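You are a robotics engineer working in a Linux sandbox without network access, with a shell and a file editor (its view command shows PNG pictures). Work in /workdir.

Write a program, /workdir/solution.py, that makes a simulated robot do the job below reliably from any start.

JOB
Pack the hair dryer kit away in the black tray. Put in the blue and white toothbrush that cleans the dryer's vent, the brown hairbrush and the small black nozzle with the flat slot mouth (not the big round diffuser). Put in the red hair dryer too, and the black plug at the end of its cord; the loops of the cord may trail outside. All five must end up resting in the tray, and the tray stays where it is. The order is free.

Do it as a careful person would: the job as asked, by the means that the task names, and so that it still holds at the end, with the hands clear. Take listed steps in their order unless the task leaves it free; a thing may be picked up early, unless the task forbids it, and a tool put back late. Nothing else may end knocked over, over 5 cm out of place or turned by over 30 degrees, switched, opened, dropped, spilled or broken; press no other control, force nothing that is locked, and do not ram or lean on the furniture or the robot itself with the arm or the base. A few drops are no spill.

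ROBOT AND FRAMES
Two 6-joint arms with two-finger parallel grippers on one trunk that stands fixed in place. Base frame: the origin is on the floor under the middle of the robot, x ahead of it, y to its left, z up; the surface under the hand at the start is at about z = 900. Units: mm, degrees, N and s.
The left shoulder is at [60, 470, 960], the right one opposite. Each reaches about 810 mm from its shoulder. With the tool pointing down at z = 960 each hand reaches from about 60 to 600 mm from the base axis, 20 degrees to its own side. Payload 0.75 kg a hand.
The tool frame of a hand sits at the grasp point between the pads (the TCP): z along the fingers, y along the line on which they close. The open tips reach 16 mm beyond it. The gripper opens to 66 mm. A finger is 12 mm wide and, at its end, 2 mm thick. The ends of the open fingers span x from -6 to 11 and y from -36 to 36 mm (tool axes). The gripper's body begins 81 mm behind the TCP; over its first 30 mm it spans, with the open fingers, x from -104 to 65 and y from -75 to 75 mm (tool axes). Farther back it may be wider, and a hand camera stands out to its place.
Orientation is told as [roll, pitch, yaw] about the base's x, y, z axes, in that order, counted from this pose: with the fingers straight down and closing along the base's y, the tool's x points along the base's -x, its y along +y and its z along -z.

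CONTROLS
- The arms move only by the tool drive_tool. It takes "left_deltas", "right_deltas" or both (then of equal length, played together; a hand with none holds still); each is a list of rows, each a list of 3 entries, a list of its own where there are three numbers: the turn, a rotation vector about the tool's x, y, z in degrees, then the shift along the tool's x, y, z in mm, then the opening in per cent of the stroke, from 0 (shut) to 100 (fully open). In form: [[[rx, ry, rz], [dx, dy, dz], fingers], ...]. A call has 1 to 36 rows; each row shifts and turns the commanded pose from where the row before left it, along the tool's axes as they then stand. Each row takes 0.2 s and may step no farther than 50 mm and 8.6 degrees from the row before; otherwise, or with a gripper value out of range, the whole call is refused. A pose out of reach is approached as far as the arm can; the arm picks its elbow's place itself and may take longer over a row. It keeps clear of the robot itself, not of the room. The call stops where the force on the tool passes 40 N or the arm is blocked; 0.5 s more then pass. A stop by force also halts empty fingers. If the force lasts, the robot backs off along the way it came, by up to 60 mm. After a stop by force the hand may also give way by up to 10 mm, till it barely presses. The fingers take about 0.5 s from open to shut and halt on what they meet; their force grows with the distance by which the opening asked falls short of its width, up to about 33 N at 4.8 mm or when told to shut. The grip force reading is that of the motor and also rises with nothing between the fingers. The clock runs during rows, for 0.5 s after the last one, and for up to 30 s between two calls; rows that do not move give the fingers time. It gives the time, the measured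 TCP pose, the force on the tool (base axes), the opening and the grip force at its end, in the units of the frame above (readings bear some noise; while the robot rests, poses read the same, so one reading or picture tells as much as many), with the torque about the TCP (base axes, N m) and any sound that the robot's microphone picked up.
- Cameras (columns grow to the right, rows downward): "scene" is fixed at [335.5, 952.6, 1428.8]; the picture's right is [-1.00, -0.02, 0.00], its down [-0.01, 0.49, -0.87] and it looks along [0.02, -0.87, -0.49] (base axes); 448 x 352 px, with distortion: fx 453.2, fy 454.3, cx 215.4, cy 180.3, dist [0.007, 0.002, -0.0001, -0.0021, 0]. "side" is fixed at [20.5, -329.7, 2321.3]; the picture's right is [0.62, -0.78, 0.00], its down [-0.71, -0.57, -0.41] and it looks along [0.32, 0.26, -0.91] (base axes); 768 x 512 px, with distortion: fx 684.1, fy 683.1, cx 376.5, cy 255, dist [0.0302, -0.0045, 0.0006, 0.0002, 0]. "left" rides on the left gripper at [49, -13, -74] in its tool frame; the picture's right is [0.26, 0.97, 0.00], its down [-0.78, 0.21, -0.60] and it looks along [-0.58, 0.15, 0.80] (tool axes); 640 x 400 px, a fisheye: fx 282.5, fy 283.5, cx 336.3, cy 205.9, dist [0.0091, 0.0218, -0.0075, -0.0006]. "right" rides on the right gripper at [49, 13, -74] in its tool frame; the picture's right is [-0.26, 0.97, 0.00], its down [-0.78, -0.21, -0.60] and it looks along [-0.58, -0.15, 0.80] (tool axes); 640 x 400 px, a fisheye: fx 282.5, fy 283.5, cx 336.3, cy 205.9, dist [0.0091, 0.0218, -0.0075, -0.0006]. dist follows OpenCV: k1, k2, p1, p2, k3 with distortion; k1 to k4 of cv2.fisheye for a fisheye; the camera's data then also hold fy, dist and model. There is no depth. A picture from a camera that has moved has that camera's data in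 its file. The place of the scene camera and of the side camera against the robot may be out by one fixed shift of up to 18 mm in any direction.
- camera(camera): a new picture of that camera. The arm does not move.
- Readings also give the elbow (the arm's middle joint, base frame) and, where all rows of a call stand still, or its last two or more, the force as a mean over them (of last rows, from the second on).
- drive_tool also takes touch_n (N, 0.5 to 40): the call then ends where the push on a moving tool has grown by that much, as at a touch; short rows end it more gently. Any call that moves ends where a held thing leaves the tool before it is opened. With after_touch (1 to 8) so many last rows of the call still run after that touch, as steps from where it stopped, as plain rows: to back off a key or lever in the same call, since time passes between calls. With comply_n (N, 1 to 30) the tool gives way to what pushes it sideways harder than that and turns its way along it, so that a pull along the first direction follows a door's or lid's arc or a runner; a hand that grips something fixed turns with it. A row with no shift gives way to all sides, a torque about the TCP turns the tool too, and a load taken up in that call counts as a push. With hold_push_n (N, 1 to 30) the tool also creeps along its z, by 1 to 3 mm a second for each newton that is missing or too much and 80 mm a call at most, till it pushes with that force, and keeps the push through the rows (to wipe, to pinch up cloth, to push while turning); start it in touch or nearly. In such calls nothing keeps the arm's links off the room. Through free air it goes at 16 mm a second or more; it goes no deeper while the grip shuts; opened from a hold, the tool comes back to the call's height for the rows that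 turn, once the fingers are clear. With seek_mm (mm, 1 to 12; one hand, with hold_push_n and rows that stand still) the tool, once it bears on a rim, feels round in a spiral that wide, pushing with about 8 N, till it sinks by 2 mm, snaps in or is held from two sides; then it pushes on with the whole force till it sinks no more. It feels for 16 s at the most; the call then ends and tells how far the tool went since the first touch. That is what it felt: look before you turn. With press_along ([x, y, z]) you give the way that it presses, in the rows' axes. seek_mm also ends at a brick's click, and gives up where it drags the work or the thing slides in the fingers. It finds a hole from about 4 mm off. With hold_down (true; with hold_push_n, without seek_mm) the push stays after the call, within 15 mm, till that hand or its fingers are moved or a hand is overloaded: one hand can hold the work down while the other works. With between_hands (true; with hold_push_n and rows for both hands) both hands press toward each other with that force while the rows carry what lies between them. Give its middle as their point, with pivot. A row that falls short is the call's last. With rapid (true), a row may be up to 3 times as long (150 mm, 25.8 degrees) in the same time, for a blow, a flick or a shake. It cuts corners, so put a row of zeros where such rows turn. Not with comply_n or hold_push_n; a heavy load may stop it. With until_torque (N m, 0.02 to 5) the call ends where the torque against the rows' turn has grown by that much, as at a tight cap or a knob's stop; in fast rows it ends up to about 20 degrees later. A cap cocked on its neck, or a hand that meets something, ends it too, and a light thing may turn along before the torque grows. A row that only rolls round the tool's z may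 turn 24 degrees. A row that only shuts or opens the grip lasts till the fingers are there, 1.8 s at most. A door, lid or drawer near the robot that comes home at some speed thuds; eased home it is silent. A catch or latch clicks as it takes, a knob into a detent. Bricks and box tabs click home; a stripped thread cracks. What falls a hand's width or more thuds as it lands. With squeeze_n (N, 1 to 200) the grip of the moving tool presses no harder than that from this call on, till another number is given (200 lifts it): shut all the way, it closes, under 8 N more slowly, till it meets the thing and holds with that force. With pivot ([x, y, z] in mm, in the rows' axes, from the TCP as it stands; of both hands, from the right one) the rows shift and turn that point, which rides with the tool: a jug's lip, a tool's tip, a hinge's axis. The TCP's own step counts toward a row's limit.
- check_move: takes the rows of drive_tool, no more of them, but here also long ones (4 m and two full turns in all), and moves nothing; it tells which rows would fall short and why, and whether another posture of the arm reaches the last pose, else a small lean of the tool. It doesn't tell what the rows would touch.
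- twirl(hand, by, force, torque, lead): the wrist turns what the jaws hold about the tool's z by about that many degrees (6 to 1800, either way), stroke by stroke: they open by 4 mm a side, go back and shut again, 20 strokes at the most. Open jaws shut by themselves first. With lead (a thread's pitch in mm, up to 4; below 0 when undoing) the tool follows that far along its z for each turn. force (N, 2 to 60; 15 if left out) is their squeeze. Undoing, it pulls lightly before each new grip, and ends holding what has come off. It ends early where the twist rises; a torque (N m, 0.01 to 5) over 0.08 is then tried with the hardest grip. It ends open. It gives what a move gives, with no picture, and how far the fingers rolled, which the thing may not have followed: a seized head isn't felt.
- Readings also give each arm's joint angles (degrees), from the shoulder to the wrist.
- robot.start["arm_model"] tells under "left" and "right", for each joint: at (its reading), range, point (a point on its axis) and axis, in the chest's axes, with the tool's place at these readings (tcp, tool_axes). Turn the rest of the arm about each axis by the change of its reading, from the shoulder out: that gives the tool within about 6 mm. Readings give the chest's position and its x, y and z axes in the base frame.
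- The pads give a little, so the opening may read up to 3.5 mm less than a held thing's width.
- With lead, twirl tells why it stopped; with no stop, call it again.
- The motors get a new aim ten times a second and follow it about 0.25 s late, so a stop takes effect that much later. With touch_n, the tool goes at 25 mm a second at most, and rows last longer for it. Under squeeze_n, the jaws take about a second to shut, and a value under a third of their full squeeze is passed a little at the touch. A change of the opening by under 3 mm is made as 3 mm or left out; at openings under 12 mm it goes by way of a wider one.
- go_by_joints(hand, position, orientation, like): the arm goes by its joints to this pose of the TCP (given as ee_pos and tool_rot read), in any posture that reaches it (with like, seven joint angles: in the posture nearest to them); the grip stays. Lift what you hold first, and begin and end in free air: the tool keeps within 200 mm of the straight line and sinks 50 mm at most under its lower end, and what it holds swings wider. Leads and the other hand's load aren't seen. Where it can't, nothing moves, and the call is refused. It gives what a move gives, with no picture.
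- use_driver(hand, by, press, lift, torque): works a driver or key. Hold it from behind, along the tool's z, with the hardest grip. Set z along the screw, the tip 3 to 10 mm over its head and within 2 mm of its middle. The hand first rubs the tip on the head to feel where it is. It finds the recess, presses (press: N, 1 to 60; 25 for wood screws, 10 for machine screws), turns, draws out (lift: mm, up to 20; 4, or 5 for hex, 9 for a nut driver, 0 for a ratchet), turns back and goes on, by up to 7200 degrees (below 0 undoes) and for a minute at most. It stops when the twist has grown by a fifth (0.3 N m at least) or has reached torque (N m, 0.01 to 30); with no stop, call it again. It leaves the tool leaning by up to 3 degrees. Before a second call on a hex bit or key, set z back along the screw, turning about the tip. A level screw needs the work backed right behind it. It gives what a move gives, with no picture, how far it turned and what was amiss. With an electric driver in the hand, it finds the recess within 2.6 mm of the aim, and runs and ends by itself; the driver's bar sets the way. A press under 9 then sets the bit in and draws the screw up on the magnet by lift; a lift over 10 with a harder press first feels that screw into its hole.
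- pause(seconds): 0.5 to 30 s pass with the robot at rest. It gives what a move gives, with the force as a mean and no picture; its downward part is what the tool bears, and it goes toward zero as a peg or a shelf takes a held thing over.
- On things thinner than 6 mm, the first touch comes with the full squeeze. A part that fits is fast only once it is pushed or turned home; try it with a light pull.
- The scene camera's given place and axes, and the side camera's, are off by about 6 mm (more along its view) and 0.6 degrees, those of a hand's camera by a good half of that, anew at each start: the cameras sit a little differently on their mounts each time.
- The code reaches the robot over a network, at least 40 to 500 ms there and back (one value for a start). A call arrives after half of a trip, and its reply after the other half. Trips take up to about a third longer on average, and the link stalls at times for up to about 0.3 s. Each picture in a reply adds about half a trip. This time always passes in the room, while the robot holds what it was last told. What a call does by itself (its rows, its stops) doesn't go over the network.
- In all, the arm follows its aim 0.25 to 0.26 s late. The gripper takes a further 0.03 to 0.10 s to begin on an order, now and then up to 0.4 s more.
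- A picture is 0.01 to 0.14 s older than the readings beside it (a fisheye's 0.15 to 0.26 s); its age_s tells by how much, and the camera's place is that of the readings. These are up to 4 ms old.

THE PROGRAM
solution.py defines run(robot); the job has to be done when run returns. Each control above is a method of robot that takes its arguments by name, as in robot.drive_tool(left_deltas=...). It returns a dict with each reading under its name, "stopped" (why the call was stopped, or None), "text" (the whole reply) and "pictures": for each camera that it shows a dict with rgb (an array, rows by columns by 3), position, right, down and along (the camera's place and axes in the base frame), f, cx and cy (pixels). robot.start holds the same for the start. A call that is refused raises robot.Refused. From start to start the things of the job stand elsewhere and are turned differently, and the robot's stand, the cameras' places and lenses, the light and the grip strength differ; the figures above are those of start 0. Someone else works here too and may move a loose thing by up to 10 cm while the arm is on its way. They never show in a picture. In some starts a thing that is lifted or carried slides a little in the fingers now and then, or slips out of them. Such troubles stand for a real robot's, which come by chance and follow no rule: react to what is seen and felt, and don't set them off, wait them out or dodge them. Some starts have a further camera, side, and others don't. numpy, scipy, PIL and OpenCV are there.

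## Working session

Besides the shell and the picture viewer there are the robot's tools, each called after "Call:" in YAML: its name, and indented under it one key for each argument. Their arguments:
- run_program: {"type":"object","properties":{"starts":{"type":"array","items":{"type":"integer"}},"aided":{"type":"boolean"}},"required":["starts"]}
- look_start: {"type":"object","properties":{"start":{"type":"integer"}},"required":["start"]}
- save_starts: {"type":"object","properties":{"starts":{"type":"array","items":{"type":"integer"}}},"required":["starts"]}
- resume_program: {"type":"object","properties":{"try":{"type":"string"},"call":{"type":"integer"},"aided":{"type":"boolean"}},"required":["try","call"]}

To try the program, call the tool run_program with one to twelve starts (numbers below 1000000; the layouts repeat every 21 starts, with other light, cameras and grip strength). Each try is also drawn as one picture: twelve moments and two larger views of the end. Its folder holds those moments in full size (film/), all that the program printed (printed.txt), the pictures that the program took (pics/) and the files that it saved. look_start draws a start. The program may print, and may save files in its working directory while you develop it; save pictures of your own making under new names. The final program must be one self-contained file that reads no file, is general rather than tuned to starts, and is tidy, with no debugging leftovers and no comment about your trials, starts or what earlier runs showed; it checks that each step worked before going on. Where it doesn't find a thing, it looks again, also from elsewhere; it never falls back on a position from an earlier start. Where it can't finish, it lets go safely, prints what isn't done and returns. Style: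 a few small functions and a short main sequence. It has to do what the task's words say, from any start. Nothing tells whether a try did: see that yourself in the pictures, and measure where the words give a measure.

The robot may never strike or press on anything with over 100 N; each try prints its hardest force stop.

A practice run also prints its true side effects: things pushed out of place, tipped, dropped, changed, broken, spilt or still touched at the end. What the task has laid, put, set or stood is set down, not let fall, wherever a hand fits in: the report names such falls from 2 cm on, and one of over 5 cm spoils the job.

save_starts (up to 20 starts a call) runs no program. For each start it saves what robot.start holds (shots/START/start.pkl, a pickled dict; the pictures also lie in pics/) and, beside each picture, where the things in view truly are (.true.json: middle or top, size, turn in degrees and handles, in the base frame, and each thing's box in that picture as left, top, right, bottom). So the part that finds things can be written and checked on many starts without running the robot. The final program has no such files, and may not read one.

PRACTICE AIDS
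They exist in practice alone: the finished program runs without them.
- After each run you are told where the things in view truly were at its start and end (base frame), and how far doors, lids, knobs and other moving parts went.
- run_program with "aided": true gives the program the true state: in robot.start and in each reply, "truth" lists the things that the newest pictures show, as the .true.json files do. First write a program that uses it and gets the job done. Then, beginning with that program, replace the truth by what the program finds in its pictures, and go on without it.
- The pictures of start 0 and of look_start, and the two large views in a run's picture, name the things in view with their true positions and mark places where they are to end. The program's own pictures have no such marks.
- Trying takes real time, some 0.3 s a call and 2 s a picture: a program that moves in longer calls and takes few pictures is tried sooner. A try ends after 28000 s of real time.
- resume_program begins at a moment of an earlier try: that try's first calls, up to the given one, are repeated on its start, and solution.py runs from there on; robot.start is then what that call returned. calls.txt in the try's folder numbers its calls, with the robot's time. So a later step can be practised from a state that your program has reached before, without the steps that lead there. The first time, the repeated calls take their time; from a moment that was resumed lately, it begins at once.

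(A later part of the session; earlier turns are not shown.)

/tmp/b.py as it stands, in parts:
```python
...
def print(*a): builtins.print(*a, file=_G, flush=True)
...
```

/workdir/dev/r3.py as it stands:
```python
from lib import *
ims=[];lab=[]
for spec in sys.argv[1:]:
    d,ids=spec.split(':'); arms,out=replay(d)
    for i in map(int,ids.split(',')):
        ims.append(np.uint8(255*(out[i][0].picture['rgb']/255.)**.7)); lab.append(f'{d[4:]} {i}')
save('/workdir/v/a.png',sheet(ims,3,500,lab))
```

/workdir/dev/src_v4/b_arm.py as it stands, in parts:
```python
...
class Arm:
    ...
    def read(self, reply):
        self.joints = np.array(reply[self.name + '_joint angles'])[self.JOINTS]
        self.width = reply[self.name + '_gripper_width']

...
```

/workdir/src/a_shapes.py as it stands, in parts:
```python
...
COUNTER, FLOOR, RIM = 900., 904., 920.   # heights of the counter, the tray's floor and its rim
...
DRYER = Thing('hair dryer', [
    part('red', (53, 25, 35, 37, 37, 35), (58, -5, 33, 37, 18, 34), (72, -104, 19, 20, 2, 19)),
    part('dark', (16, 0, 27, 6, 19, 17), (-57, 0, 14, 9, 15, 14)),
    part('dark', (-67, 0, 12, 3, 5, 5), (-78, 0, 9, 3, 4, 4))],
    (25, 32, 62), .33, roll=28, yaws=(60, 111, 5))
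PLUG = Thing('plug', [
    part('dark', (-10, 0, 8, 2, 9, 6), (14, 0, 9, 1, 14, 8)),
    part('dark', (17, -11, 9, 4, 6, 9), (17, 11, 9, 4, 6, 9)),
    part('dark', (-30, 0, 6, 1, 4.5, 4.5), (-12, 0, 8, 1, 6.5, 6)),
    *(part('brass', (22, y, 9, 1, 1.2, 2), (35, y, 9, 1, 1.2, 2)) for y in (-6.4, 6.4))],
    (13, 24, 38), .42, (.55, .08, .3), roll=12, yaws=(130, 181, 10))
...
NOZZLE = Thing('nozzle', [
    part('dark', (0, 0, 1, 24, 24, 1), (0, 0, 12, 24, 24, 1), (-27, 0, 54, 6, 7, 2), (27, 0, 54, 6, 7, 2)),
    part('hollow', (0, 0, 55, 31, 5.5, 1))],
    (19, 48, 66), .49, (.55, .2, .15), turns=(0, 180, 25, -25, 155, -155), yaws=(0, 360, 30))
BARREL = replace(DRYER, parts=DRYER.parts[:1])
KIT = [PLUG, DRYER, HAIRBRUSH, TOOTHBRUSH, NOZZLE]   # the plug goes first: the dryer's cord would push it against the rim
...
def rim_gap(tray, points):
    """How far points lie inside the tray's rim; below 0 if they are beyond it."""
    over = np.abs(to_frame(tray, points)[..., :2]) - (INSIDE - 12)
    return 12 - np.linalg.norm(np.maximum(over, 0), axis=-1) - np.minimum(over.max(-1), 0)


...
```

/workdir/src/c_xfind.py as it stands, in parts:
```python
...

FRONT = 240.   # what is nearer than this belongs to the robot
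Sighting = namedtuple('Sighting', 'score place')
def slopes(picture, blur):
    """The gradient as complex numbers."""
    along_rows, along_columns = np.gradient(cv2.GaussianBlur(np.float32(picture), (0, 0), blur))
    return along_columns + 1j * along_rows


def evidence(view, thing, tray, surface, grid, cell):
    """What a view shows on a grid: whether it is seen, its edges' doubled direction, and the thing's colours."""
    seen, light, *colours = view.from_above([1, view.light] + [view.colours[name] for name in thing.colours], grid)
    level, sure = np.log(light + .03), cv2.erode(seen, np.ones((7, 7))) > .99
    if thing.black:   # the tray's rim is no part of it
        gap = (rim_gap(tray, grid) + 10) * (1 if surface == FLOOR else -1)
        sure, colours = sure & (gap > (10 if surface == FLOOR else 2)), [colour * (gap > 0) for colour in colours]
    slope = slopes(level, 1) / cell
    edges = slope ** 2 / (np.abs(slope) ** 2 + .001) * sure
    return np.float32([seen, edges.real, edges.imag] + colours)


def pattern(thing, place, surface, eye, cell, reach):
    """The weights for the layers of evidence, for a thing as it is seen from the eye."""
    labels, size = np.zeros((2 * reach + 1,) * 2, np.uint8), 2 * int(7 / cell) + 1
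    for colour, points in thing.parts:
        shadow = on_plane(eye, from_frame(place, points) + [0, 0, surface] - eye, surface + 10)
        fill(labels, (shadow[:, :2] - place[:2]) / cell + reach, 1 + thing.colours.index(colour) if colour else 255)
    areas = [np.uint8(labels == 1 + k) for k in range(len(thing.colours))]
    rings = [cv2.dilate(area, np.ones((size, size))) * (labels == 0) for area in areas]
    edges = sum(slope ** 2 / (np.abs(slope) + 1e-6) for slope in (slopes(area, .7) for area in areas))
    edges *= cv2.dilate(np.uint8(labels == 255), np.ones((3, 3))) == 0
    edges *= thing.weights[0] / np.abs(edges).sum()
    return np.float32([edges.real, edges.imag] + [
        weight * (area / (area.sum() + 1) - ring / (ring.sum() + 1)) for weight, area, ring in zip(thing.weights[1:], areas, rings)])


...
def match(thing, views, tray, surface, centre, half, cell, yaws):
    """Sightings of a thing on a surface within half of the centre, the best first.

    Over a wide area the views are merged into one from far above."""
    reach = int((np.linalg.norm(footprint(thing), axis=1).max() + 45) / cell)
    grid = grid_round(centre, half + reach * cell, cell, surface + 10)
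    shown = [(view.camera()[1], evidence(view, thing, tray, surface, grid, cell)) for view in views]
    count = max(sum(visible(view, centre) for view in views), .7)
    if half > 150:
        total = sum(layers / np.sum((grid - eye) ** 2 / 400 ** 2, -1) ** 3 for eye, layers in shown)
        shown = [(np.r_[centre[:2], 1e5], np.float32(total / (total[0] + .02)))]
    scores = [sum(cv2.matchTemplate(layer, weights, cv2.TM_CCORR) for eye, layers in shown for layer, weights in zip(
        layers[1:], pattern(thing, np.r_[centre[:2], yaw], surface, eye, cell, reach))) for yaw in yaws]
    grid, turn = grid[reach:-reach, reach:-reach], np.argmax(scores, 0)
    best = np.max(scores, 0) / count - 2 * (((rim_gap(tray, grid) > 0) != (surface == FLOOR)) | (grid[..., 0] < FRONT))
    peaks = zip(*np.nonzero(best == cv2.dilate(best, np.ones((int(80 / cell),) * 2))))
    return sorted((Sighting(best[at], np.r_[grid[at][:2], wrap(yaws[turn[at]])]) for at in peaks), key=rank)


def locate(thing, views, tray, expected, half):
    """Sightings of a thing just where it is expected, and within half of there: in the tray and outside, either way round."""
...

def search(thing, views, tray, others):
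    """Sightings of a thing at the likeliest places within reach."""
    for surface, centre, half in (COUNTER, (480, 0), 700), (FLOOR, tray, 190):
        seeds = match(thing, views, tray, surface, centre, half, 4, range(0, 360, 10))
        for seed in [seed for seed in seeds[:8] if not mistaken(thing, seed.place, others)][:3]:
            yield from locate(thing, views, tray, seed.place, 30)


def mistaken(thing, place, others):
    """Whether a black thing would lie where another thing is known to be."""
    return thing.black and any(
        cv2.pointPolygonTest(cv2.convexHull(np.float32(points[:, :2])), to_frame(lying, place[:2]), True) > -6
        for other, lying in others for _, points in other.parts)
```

View /workdir/v/a.png

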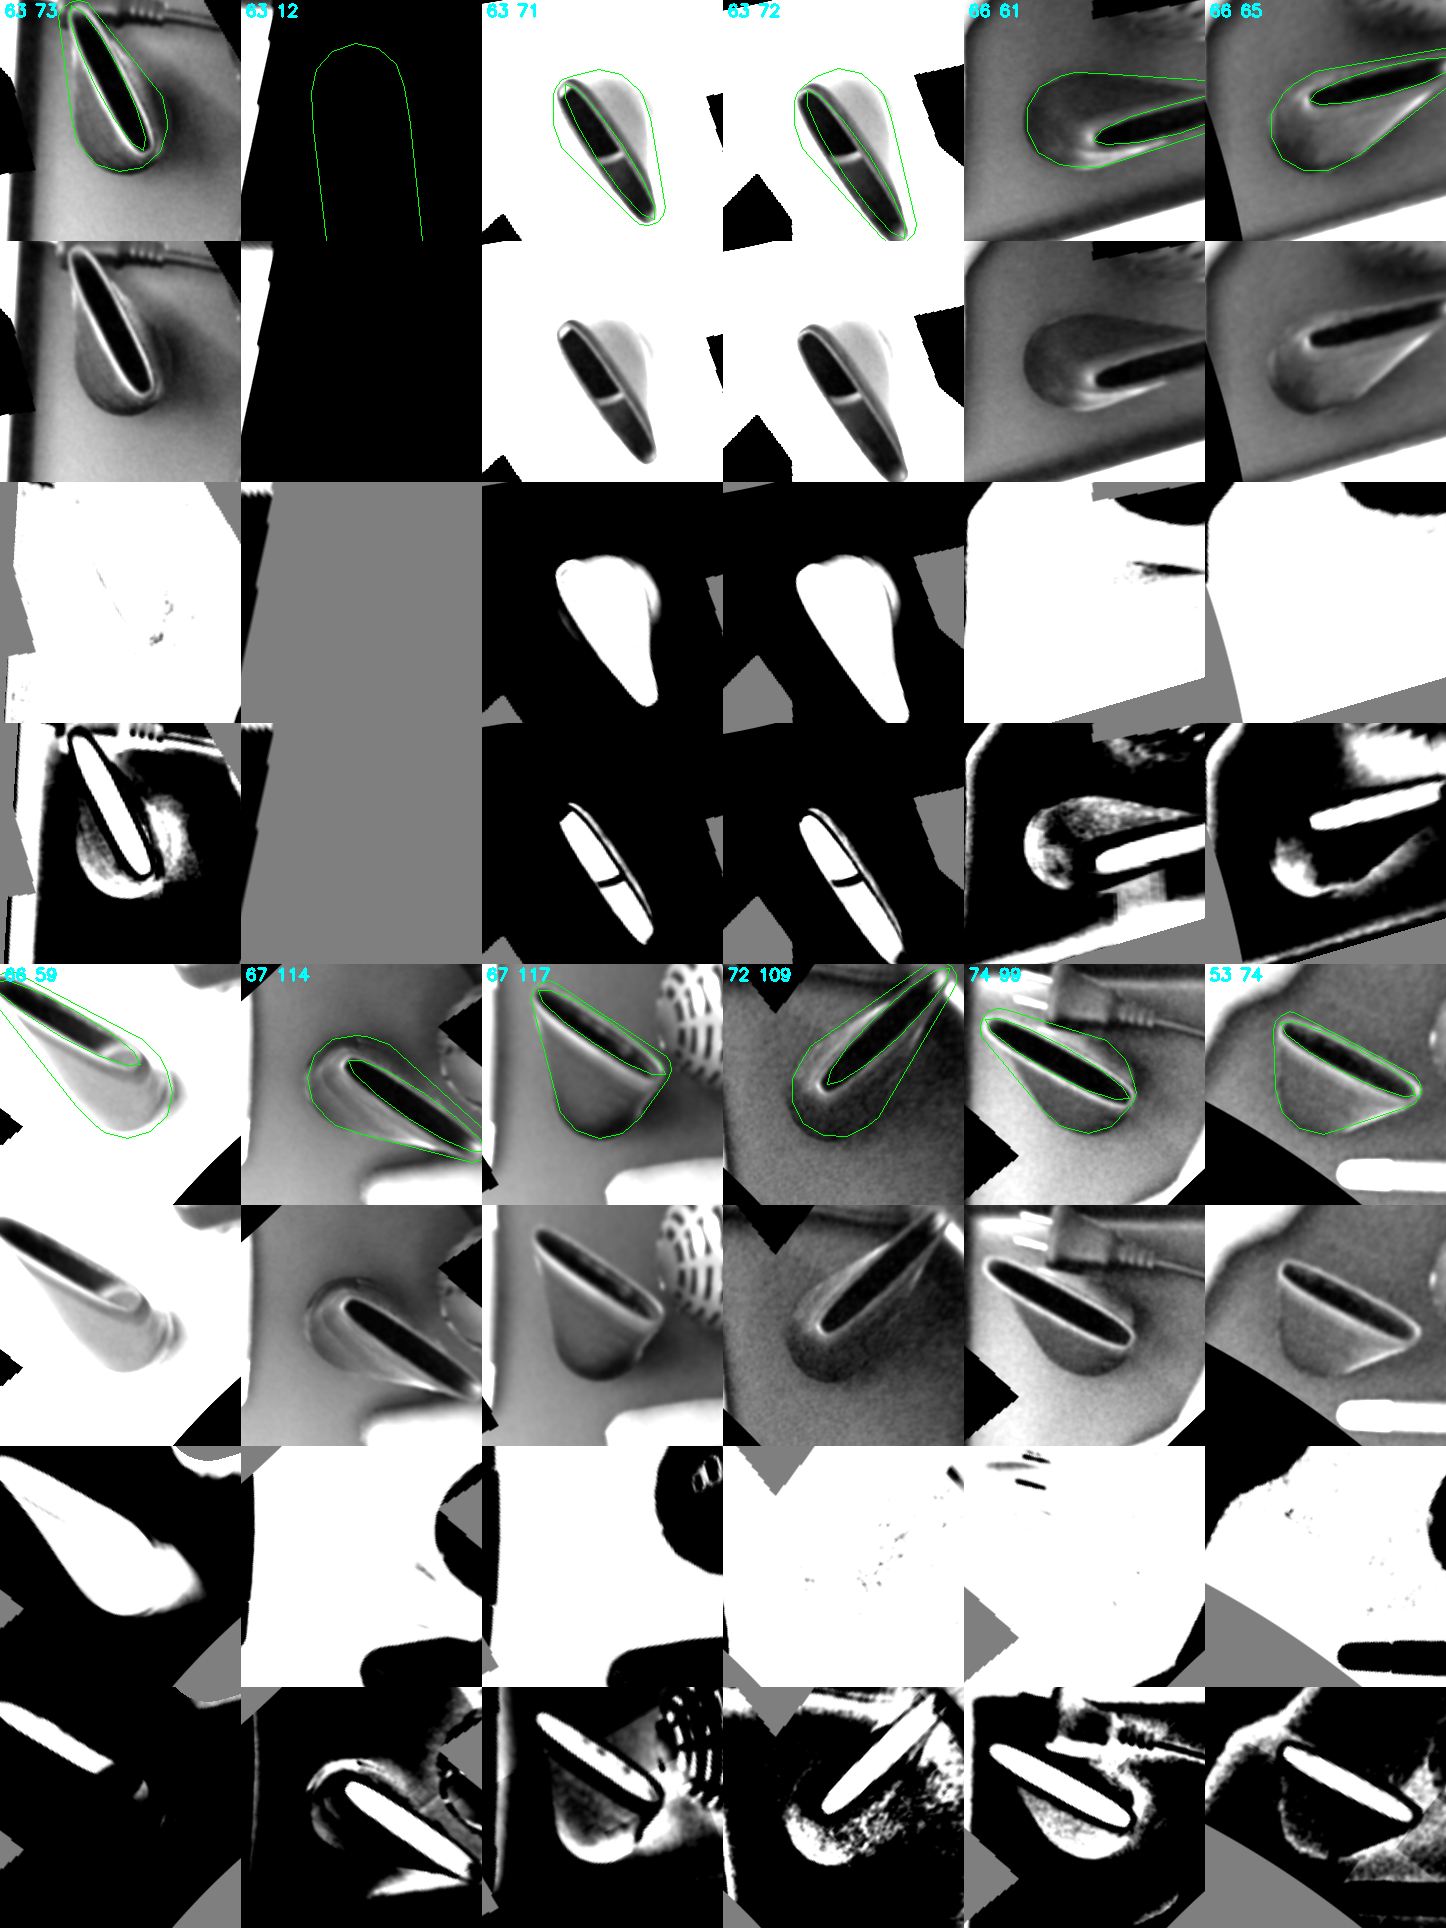

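```bash
cd /workdir; python - <<'E'
s=open('src/c_xfind.py').read()
a=s.index("    if thing.black:   # the tray's rim"); b=s.index("    slope = slopes(level, 1)")
s=s[:a]+"""    if thing.black and surface == FLOOR:   # the tray's rim is no part of it
        sure &= rim_gap(tray, grid) > 0
    elif thing.black:
        outside = rim_gap(tray, grid) < -11
        sure, colours = sure & outside, [colour * outside for colour in colours]
"""+s[b:]
s=s.replace("rings = [cv2.dilate(area, np.ones((size, size))) * (labels == 0) for area in areas]","rings = [cv2.dilate(area, np.ones((size, size))) * (labels <= k) for k, area in enumerate(areas)]")
open('src/c_xfind.py','w').write(s)
E
cd dev; export OMP_NUM_THREADS=1;  for w in "(.55,.2,.15)" "(.5,.12,.25)" "(.4,.1,.3)" ; do echo $w; Q=1 X="NOZZLE.weights=$w" python k5.py nozzle '01[123]*';  Q=1 N=3 IN=0 X="NOZZLE.weights=$w" python k5.py nozzle '01[123]*'; done; Q=1 python k5.py plug '01[23]*'; cat s1.py
```

```text
(.55,.2,.15)
16 bad 4 T [-200.     0.    57.4] F [23.3 52.5 58.1] margin [-254.7  -54.2   35.9] err [ 0.4 -0.7 -0.4] [2.7 2.6 1.5]
15 bad 0 T [71.4 76.4 83.2] F [25.3 44.6 60.5] margin [23.3 36.9 56.9] err [-0.1 -0.1 -0.6] [3.7 1.  1.4]
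(.5,.12,.25)
16 bad 3 T [-200.     0.    66.2] F [31.8 53.4 57.3] margin [-253.9  -55.1   36.7] err [-0.  -0.7 -0.2] [2.8 2.4 1.3]
15 bad 0 T [66.4 74.3 82.5] F [27.6 52.8 74.4] margin [10.  29.4 45. ] err [-0.5 -0.1 -0.3] [3.5 0.9 1.1]
(.4,.1,.3)
16 bad 3 T [-200.     0.    65.8] F [32.  55.  57.9] margin [-254.7  -56.6   35.4] err [-0.  -0.7 -0.2] [2.7 2.4 1.3]
15 bad 1 T [62.8 71.8 80.8] F [25.1 56.1 82.8] margin [-0.5 23.9 45.4] err [-0.9 -0.  -0.1] [3.1 0.9 0.9]
26 bad 0 T [50.9 59.  68.7] F [22.8 31.6 36.7] margin [22.  32.1 43.8] err [-1.9 -0.6  1.1] [0.9 1.4 2.2]
from lib import *
from multiprocessing import Pool
CAL=pickle.load(open('cal.pkl','rb'))
def one(d):
    if d in CAL:
        arms,V=load(d); t,C=CAL[d]
        for n,a in arms.items(): a.errors,a.eye=C[n]
        vs=[v for v,_ in V if v.arm.name=='left'][:8]+[v for v,_ in V if v.arm.name=='right'][:6]
    else:
        arms,V=replay(d); vs=[v for v,_ in V[:20]]; t,n=fit_tray(vs,V[0][1]['tray'],ERR/1e3)
    P=V[0][1]; txt=''
    for th in KIT:
        if th.name.split()[-1] not in sys.argv[2:]: continue
        S=sorted(search(th,vs,t,[(o,P[o.name]) for o in KIT if o is not th]),key=rank)
        ok=[s for s in S if np.linalg.norm(s.place[:2]-P[th.name][:2])<35 and abs(dif(s.place,P[th.name],th)[2])<40]
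        bad=[s for s in S if not any(s is o for o in ok)]
        txt+=f'{th.name:10s} {d[-3:]} '+' '.join(f'{s.score:.2f} {dif(s.place,P[th.name],th)}' for s in ok[:1])+'  FALSE '+' '.join(f'{s.score:.2f} {s.place}' for s in bad[:2])+'\n'
    return txt
if __name__=='__main__':
    ds=sorted(x[14:] for x in glob.glob('/workdir/runs/'+sys.argv[1]))
    print(''.join(sorted(''.join(Pool(2).map(one,ds,1)).splitlines(True))))
```

```bash
cd /workdir/dev; export OMP_NUM_THREADS=1; sed -i 's/.49, (.55, .2, .15)/.49, (.5, .17, .2)/' ../src/a_shapes.py; python k5.py nozzle '01[123]*' | grep BAD; time python s1.py '01*' plug nozzle | sed 's/\.  */ /g; s/\[ */[/g' | cut -c1-120
```

```text
2 113 [ -92 -111 186] T 0.00 F 0.53 [36 46 87] BAD
53 75 [-23 76 231] T -2.00 [-5 -9 -3] F 0.56 [ 39 -20 -82] BAD
66 61 [-124  1 171] T 0.00 F 0.48 [-18 25 -2] BAD
66 65 [-118  78 228] T 0.00 F 0.45 [ 18 -16 20] BAD
67 117 [ 1 111 244] T 0.00 F 0.50 [108 23 60] BAD
nozzle     105   FALSE 0.27 [240 -356 130.] 0.27 [240 -356 -50.]
nozzle     108   FALSE 0.41 [609.5 -393.5  -46 ] 0.39 [610 -394 134.]
nozzle     109   FALSE 0.25 [275 -196.5  -90 ] 0.25 [275.5 -197 92 ]
nozzle     113 0.81 [1.1 -5.9  2 ]  FALSE 0.30 [267 -388.5  -90 ] 0.29 [267.5 -387 90 ]
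nozzle     114 0.62 [7 -0.6  1 ]  FALSE 0.36 [245.5 -469.5    0 ] 0.35 [245 -469.5 -180 ]
nozzle     116 0.85 [3.9 3 1 ]  FALSE 0.32 [240.5 -461.5    4 ] 0.31 [240.5 -461.5 -176 ]
nozzle     121 0.89 [4 -0.8  1 ]  FALSE 0.26 [267 -217 104.] 0.26 [266.5 -217 -76 ]
nozzle     123   FALSE 0.34 [240.5 -469.5    2 ] 0.34 [240.5 -469.5 -178 ]
nozzle     rt2   FALSE 0.33 [299 -57.5  92 ] 0.33 [299 -57.5 -88 ]
nozzle     rt6   FALSE 0.26 [357.8 235.2  76 ] 0.26 [357.8  235.2 -104 ]
nozzle     t46 0.86 [-2 -1 0.]  FALSE 0.22 [407.7 193 -2 ] 0.22 [406.2 193 176 ]
nozzle     t50 0.71 [-3.8 11.8  2 ]  FALSE 0.34 [364.7 205.8  90 ] 0.30 [386 332 60.]
nozzle     t51 0.89 [2.4 -5.2 -1 ]  FALSE 0.22 [365.1 191.6  92 ] 0.22 [365.1 191.6 -88 ]
nozzle     t53   FALSE 0.29 [816 42.5  10 ] 0.29 [817.5   44 -178 ]
nozzle     t63   FALSE 0.38 [339.6 230.8  -2 ] 0.38 [337.6 230.3 178 ]
nozzle     t66 0.87 [-0.5 -2 1 ]  FALSE 0.33 [314.9  141.5 -178 ] 0.33 [323.4 141.5   2 ]
nozzle     t67   FALSE 0.24 [855.5 -215 158 ] 0.24 [856 -215.5  -22 ]
nozzle     t71   FALSE 0.35 [650 -260 -50.] 0.31 [658.5 -266 140 ]
nozzle     t72 0.93 [1.8 -5.5  1 ]  FALSE 0.22 [361.7 187.5   2 ] 0.22 [360.2  187.5 -178 ]
nozzle     t74 0.99 [2.3  2.2 -1 ]  FALSE 0.27 [301.3 242.2   0 ] 0.26 [300.3  242.7 -180 ]
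plug       105 0.78 [-11.6  10.9  -2 ]  FALSE 0.50 [329.5 -51.5   2 ] 0.49 [329.5 -50.5   0 ]
plug       108 0.91 [-4 -0.9  0 ]  FALSE 0.33 [438 -296 -6.] 0.33 [438 -296 -6.]
plug       109 0.78 [0.6  2 -2 ]  FALSE 0.33 [482 -252.5   -8 ] 0.33 [367.5 -95 4 ]
plug       113 0.82 [-11.8  -7.1   0 ]  FALSE 0.46 [380 -37 6.] 0.46 [379 -35 2.]
plug       114 0.96 [-7.7 -6.7  0 ]  FALSE 0.31 [375 -81.5  -4 ] 0.31 [376 -83 -2.]
plug       116 0.88 [-5.8  5.2 -2 ]  FALSE 0.49 [374.5 -44.5   0 ] 0.49 [374.5 -44.5   0 ]
plug       121 0.63 [1.6 1.9 0 ]  FALSE 0.31 [435 -299.5   -8 ] 0.29 [436.5 -301 170 ]
plug       123 0.91 [-7.6 -2.2  0 ]  FALSE 0.63 [325 -41.5   6 ] 0.63 [325 -41.5   6 ]
plug       rt2 0.84 [-0.1 -3 0 ]  FALSE 0.57 [318.5 -139 2 ] 0.55 [318.5 -138.5    0 ]
plug       rt6 0.96 [-0.5  0.5  0 ]  FALSE 0.58 [368 -41.5   0 ] 0.58 [368 -41.5   0 ]
plug       t46 0.88 [-1 0 0.]  FALSE 0.23 [551.5 -172 102 ] 0.23 [550 -170.5  108 ]
plug       t50 0.49 [-5.2 23.2 -4 ]  FALSE 0.25 [547 -150.5   98 ] 0.25 [547 -150.5   98 ]
plug       t51 0.86 [-10.1  -2.6   0 ]  FALSE 0.30 [501 -245 -4.] 0.28 [498.5 -245 174 ]
plug       t53 0.81 [-2.9  4.1 -2 ]  FALSE 0.30 [490 -201.5  174 ] 0.28 [525.5 -202.5   -2 ]
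plug       t63 0.93 [-7.6 11.8 -2 ]  FALSE 0.56 [325.5 -51 0 ] 0.34 [326.5 -41.5 -20 ]
plug       t66 0.71 [-6.6 -2.8  0 ]  FALSE 0.39 [324 -139 2.] 0.38 [324 -138.5    0 ]
plug       t67 0.90 [-1.5 -0.4  0 ]  FALSE 0.57 [369.5 -93 4 ] 0.56 [369.5 -91 0 ]
plug       t71 0.84 [-7.8 -7.7  2 ]  FALSE 0.48 [374.5 -33.5   0 ] 0.48 [374.5 -33.5   0 ]
plug       t72 0.90 [-10.1  -2.6   0 ]  FALSE 0.27 [532 -245.5    0 ] 0.27 [532 -245.5    0 ]
plug       t74 0.74 [-2.9  3.6 -2 ]  FALSE 0.30 [490 -202.5  170 ] 0.29 [487.5 -201 -4 ]

real	2m25.746s
user	4m42.601s
sys	0m5.220s
```

```bash
cd /workdir; python - <<'E'
s=open('src/c_xfind.py').read()
a=s.index("    if thing.black and surface == FLOOR:"); b=s.index("    slope = slopes(level, 1)")
s=s[:a]+"""    if thing.black:   # the tray's black rim is left out, but the plug's pins may lie against it
        gap = rim_gap(tray, grid)
        own = gap > (RP if thing is PLUG else RN) if surface == FLOOR else gap < -11
        sure, colours = sure & own, [colour * own for colour in colours]
"""+s[b:]
s=s.replace("FRONT = 240.","RP, RN = -7, 4\nFRONT = 240.")
s=s.replace("max() + 45) / cell","max() + 60) / cell").replace("if half > 150:","if half > 300:")
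a=s.index("def search"); b=s.index("def mistaken")
s=s[:a]+'''def search(thing, views, tray, others):
    """Sightings of a thing in the tray, and at the likeliest places on the counter."""
    yield from locate(thing, views, tray, tray, 120)
    seeds = match(FUNNEL if thing is NOZZLE else thing, views, tray, COUNTER, (480, 0), 700, 4, range(0, 360, 10))
    for seed in [seed for seed in seeds[:8] if not mistaken(thing, seed.place, others)][:3]:
        yield from locate(thing, views, tray, seed.place, 30)


'''+s[b:]
s=s.replace("tray, tray, 120)","tray, tray, 170)")
open('src/c_xfind.py','w').write(s)
s=open('src/a_shapes.py').read()
s=s.replace("BARREL = replace(DRYER, parts=DRYER.parts[:1])","BARREL, FUNNEL = (replace(thing, parts=thing.parts[:1]) for thing in (DRYER, NOZZLE))")
open('src/a_shapes.py','w').write(s)
E
cd dev; export OMP_NUM_THREADS=1;  python k5.py nozzle '01[123]*' | grep "BAD\|bad"; Q=1 python k5.py plug '01[23]*'; time python s1.py '01*' plug nozzle | sed 's/\.  */ /g; s/\[ */[/g' | cut -c1-90
```

```text
53 75 [-23 76 231] T -2.00 [-5 -9 5] F 0.56 [ 39 -20 -82] BAD
66 65 [-118  78 228] T 0.00 F 0.45 [ 18 -16 20] BAD
16 bad 2 T [-200.    26.6   60.9] F [20.7 39.6 55.9] margin [-255.9   -8.2   37.1] err [ 0.8 -0.7  0.2] [3.  2.4 2. ]
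26 bad 0 T [50.2 58.5 74. ] F [22.8 31.6 36.7] margin [23.7 32.3 44. ] err [-1.9 -0.3  0.4] [1.1 1.3 2.4]
nozzle     105 0.64 [2.2 14.4  2 ]  FALSE 0.26 [736.5 661.5  58 ] 0.26 [736.5  661.5 -122 
nozzle     108 0.74 [1.3 -0.7  1 ]  FALSE 0.33 [358.2 -120.5 -170 ] 0.28 [718 600 -136.]
nozzle     109 0.79 [-2 -3 0.]  FALSE 0.28 [767 627.5  52 ] 0.28 [767.5  628 -128 ]
nozzle     113 0.81 [2.2 -5.7  2 ]  FALSE 0.34 [246 -471.5    4 ] 0.34 [246 -471.5 -176 ]
nozzle     114 0.62 [6.7 -0 -1 ]  FALSE 0.35 [245.5 -469 -180 ] 0.35 [245.5 -469 2 ]
nozzle     116 0.85 [4.4 3 1 ]  FALSE 0.30 [240 -460.5  178 ] 0.30 [240 -460.5   -2 ]
nozzle     121 0.89 [4 -0.8  1 ]  FALSE 0.35 [854 -316.5   20 ] 0.34 [847 -317.5 -152 ]
nozzle     123 0.79 [-0.5 -1.7  1 ]  FALSE 0.33 [240 -470 -178.] 0.32 [240 -470.5    2 ]
nozzle     rt2 0.83 [-9.2  0.5  1 ]  FALSE 0.31 [758 -43 -176.] 0.31 [758.5 -43 4 ]
nozzle     rt6 0.91 [-1.5  0.1  0 ]  FALSE 0.32 [774 695.5 -120 ] 0.30 [774 696 60.]
nozzle     t46 0.86 [-1.5 -1 0 ]  FALSE 0.26 [769.5 638 54 ] 0.26 [769.5  638 -126 ]
nozzle     t50 0.71 [-3.3 11.6  2 ]  FALSE 0.32 [286 -48 74.] 0.31 [285 -48 -110.]
nozzle     t51 0.89 [2.4 -5.2 -1 ]  FALSE 0.26 [822.5   1 14 ] 0.26 [822.5    1 -166 ]
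nozzle     t53 1.01 [1.7  1.8 -1 ]  FALSE 0.28 [815 43 8.] 0.28 [815 43 -172.]
nozzle     t63 0.88 [1 18.3  0 ]  FALSE 0.28 [750 680.5  46 ] 0.28 [750 680.5 -134 ]
nozzle     t66 0.87 [-1.2 -2.2  1 ]  FALSE 0.29 [766.5 -47.5   2 ] 0.29 [766.5  -47.5 -178
nozzle     t67 0.88 [-2 -0.5  0 ]  FALSE 0.27 [768.5 641.5  52 ] 0.27 [768.5  641.5 -128 ]
nozzle     t71 0.87 [2.9 -9 2 ]  FALSE 0.35 [650.5 -260.5  -54 ] 0.35 [650.5 -261 126 ]
nozzle     t72 0.93 [2.4 -5.2  1 ]  FALSE 0.26 [820.5   1.5  12 ] 0.26 [820.5    3.5 -164 
nozzle     t74 0.98 [1.8  2.3 -1 ]  FALSE 0.29 [814.5   43 -168 ] 0.28 [814.5  43 14 ]
plug       105 0.78 [-11.6  10.9  -2 ]  FALSE 0.50 [329.5 -51.5   2 ] 0.49 [329.5 -50.5   
plug       108 0.91 [-4 -0.9  0 ]  FALSE 0.33 [438 -296 -6.] 0.33 [438 -296 -6.]
plug       109 0.95 [-0 -0.3  0 ]  FALSE 0.33 [482 -252.5   -8 ] 0.33 [367.5 -95 4 ]
plug       113 0.93 [-11.5  -6.4   4 ]  FALSE 0.46 [380 -37 6.] 0.46 [379 -35 2.]
plug       114 0.96 [-7.7 -6.7  0 ]  FALSE 0.31 [375 -81.5  -4 ] 0.31 [376 -83 -2.]
plug       116 0.88 [-5.8  5.2 -2 ]  FALSE 0.49 [374.5 -44.5   0 ] 0.49 [374.5 -44.5   0 ]
plug       121 0.68 [8.9  4 -2 ]  FALSE 0.31 [435 -299.5   -8 ] 0.29 [436.5 -301 170 ]
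plug       123 0.91 [-7.6 -2.2  0 ]  FALSE 0.63 [325 -41.5   6 ] 0.63 [325 -41.5   6 ]
plug       rt2 0.84 [-0.1 -3 0 ]  FALSE 0.57 [318.5 -139 2 ] 0.55 [318.5 -138.5    0 ]
plug       rt6 0.96 [-0.5  0.5  0 ]  FALSE 0.58 [368 -41.5   0 ] 0.58 [368 -41.5   0 ]
plug       t46 0.88 [-1 0 0.]  FALSE 0.23 [551.5 -172 102 ] 0.23 [550 -170.5  108 ]
plug       t50 0.67 [-12.8  12.2   0 ]  FALSE 0.25 [547 -150.5   98 ] 0.25 [547 -150.5   9
plug       t51 0.86 [-10.1  -2.6   0 ]  FALSE 0.30 [501 -245 -4.] 0.28 [498.5 -245 174 ]
plug       t53 0.88 [-4.8 -1.8  8 ]  FALSE 0.30 [490 -201.5  174 ] 0.28 [525.5 -202.5   -2
plug       t63 0.93 [-7.6 11.8 -2 ]  FALSE 0.56 [325.5 -51 0 ] 0.34 [326.5 -41.5 -20 ]
plug       t66 0.77 [-7.5 -2.7  0 ]  FALSE 0.39 [324 -139 2.] 0.38 [324 -138.5    0 ]
plug       t67 0.90 [-1.5 -0.4  0 ]  FALSE 0.57 [369.5 -93 4 ] 0.56 [369.5 -91 0 ]
plug       t71 0.84 [-7.8 -7.7  2 ]  FALSE 0.48 [374.5 -33.5   0 ] 0.48 [374.5 -33.5   0 ]
plug       t72 0.90 [-10.1  -2.6   0 ]  FALSE 0.27 [532 -245.5    0 ] 0.27 [532 -245.5    
plug       t74 0.74 [-2.9  3.6 -2 ]  FALSE 0.30 [490 -202.5  170 ] 0.29 [487.5 -201 -4 ]

real	1m50.495s
user	3m33.589s
sys	0m4.154s
```

```bash
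cd /workdir; awk '/PLAN hair dryer/{c++} c==2' runs/013_start71/trace.txt | sed 's/\.  */ /g; s/\[ */[/g; s/\.\]/]/g' | cut -c1-150 | head -34; grep -h "take 0" runs/01[123]*/trace.txt | python -c "
import sys,numpy as np
a=np.array([list(map(float,l.split('[')[1].strip(' ]\n').split())) for l in sys.stdin]); print(np.sort(np.linalg.norm(a[:,:3],axis=1)).round(1))"
```

```text
PLAN hair dryer left 11.0 grasp [0 31.2   0 -10 -24 ] goal [572.1 125.1  90.3] [50 -20 90.3]
   look 81 call 306 left [450.5   89 1023.3   58.2  -10 -23.9]
   note hair dryer [475 57 58] TRUE [473 50 57] | 0.44 [476 57 58] 0.44 [475 57 58] 0.17 [461 12 -122]
   look 82 call 309 left [457 78.8 996.3  58 -10.1 -23.7]
   note hair dryer [475 58 58] TRUE [473 50 57] | 0.43 [475 58 58] 0.43 [476 58 58] 0.15 [466 17 -118]
   take 32 [-0.3 -0.4  1.4 -0.5  0.2 -0.4]
   take 18 [0.7  0.7  0.3  0.1 -0.1 -0.3]
   take 7 [0.9  0.2  0.6  0.3 -0.2  0.2]
   take 0 [-1 2.1 -2.4 -0.1  0.2  0.7]
   width 32.9
   height 36.1 2
   bring [475.2  59.2 950.2] [-2.1  0.9 -9.5  0.6 -0 1.1] 32.6
   bring [475.2  59.2 971.2] [-0.7 -1.1  0.5 -0.3  0 -0.1] 32.6
   bring [509.7  79 971.2] [-0.8 -0.2  6 0.1 -0.1 -0.2] 32.6
   bring [542.1 101.1 971.2] [0.8  0.7  0.9 -0.1 -0.1 -0 ] 32.6
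   bring [572.1 125.1 971.2] [-0.1 -1.5 -1 0.4 -0.5  0.1] 32.6
   bring [572.1 125.1 956.2] [0.1 -0.9 -2.2  0.1  0 0.3] 32.6
   bring [572.1 125.1 946.2] [-0.3  0.7 -2.6 -0.2  0.4  0.2] 32.6
   bring [572.1 125.1 940.2] [-0.1  1.4 -0.3 -0.1  0 -0.3] 32.6
   bring [572.1 125.1 936.2] [1.3 -1.6  4.7  0.1 -0.5 -0.5] 32.6
   look 83 call 329 left [535.7  140.4 1028.2   91 -10.6  -24.8]
   look 84 call 332 left [349.7  166.9 1110.7  -10.2   20.8    0.1]
   look 85 call 335 left [452.6  194.9 1092 -75 12.4   -0.5]
   look 86 call 338 left [442.2  224.6 1077.1 -130.1   -0.1    9.9]
   look 87 call 341 left [482.4  275.2 1090.8  -29.9   25.2   -0.2]
   tray [0.1 0.4 0.1] 768 [0.1 0.4 0.1] 768 TRUE [522 134 -1]
   note hair dryer [582 115 72] TRUE [580 105 70] | 0.56 [582 115 72] 0.31 [581 116 80] 0.11 [569 83 -114]
   note toothbrush [537 310 12] TRUE [544 298 9] | 0.63 [537 310 12] 0.62 [536 309 10] 0.62 [522 308 -170]
   note plug [560 128 78] TRUE [376 22 174] | 0.29 [465 15 162] 0.28 [560 128 78] 0.23 [460 17 -4]
[ 0.2  0.3  0.4  0.5  0.6  0.6  0.6  0.6  0.6  0.6  0.6  0.7  0.7  0.7
  0.7  0.7  0.7  0.7  0.7  0.8  0.8  0.8  0.9  0.9  1.   1.   1.   1.1
  1.1  1.1  1.1  1.1  1.1  1.2  1.2  1.2  1.2  1.2  1.3  1.3  1.3  1.3
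  1.4  1.4  1.4  1.4  1.5  1.5  1.5  1.7  1.8  1.9  2.1  2.1  2.5  2.5
  2.6  2.6  2.9  2.9  2.9  3.   3.1  3.3  3.3  3.6  4.2  5.8  7.1  8.7
  9.2 10.2 11.8 18.1]
```

```bash
cd /workdir/dev; export OMP_NUM_THREADS=1; python r3.py 013_start71:81,82,83,84,85,86
```

```text
(no output)
```

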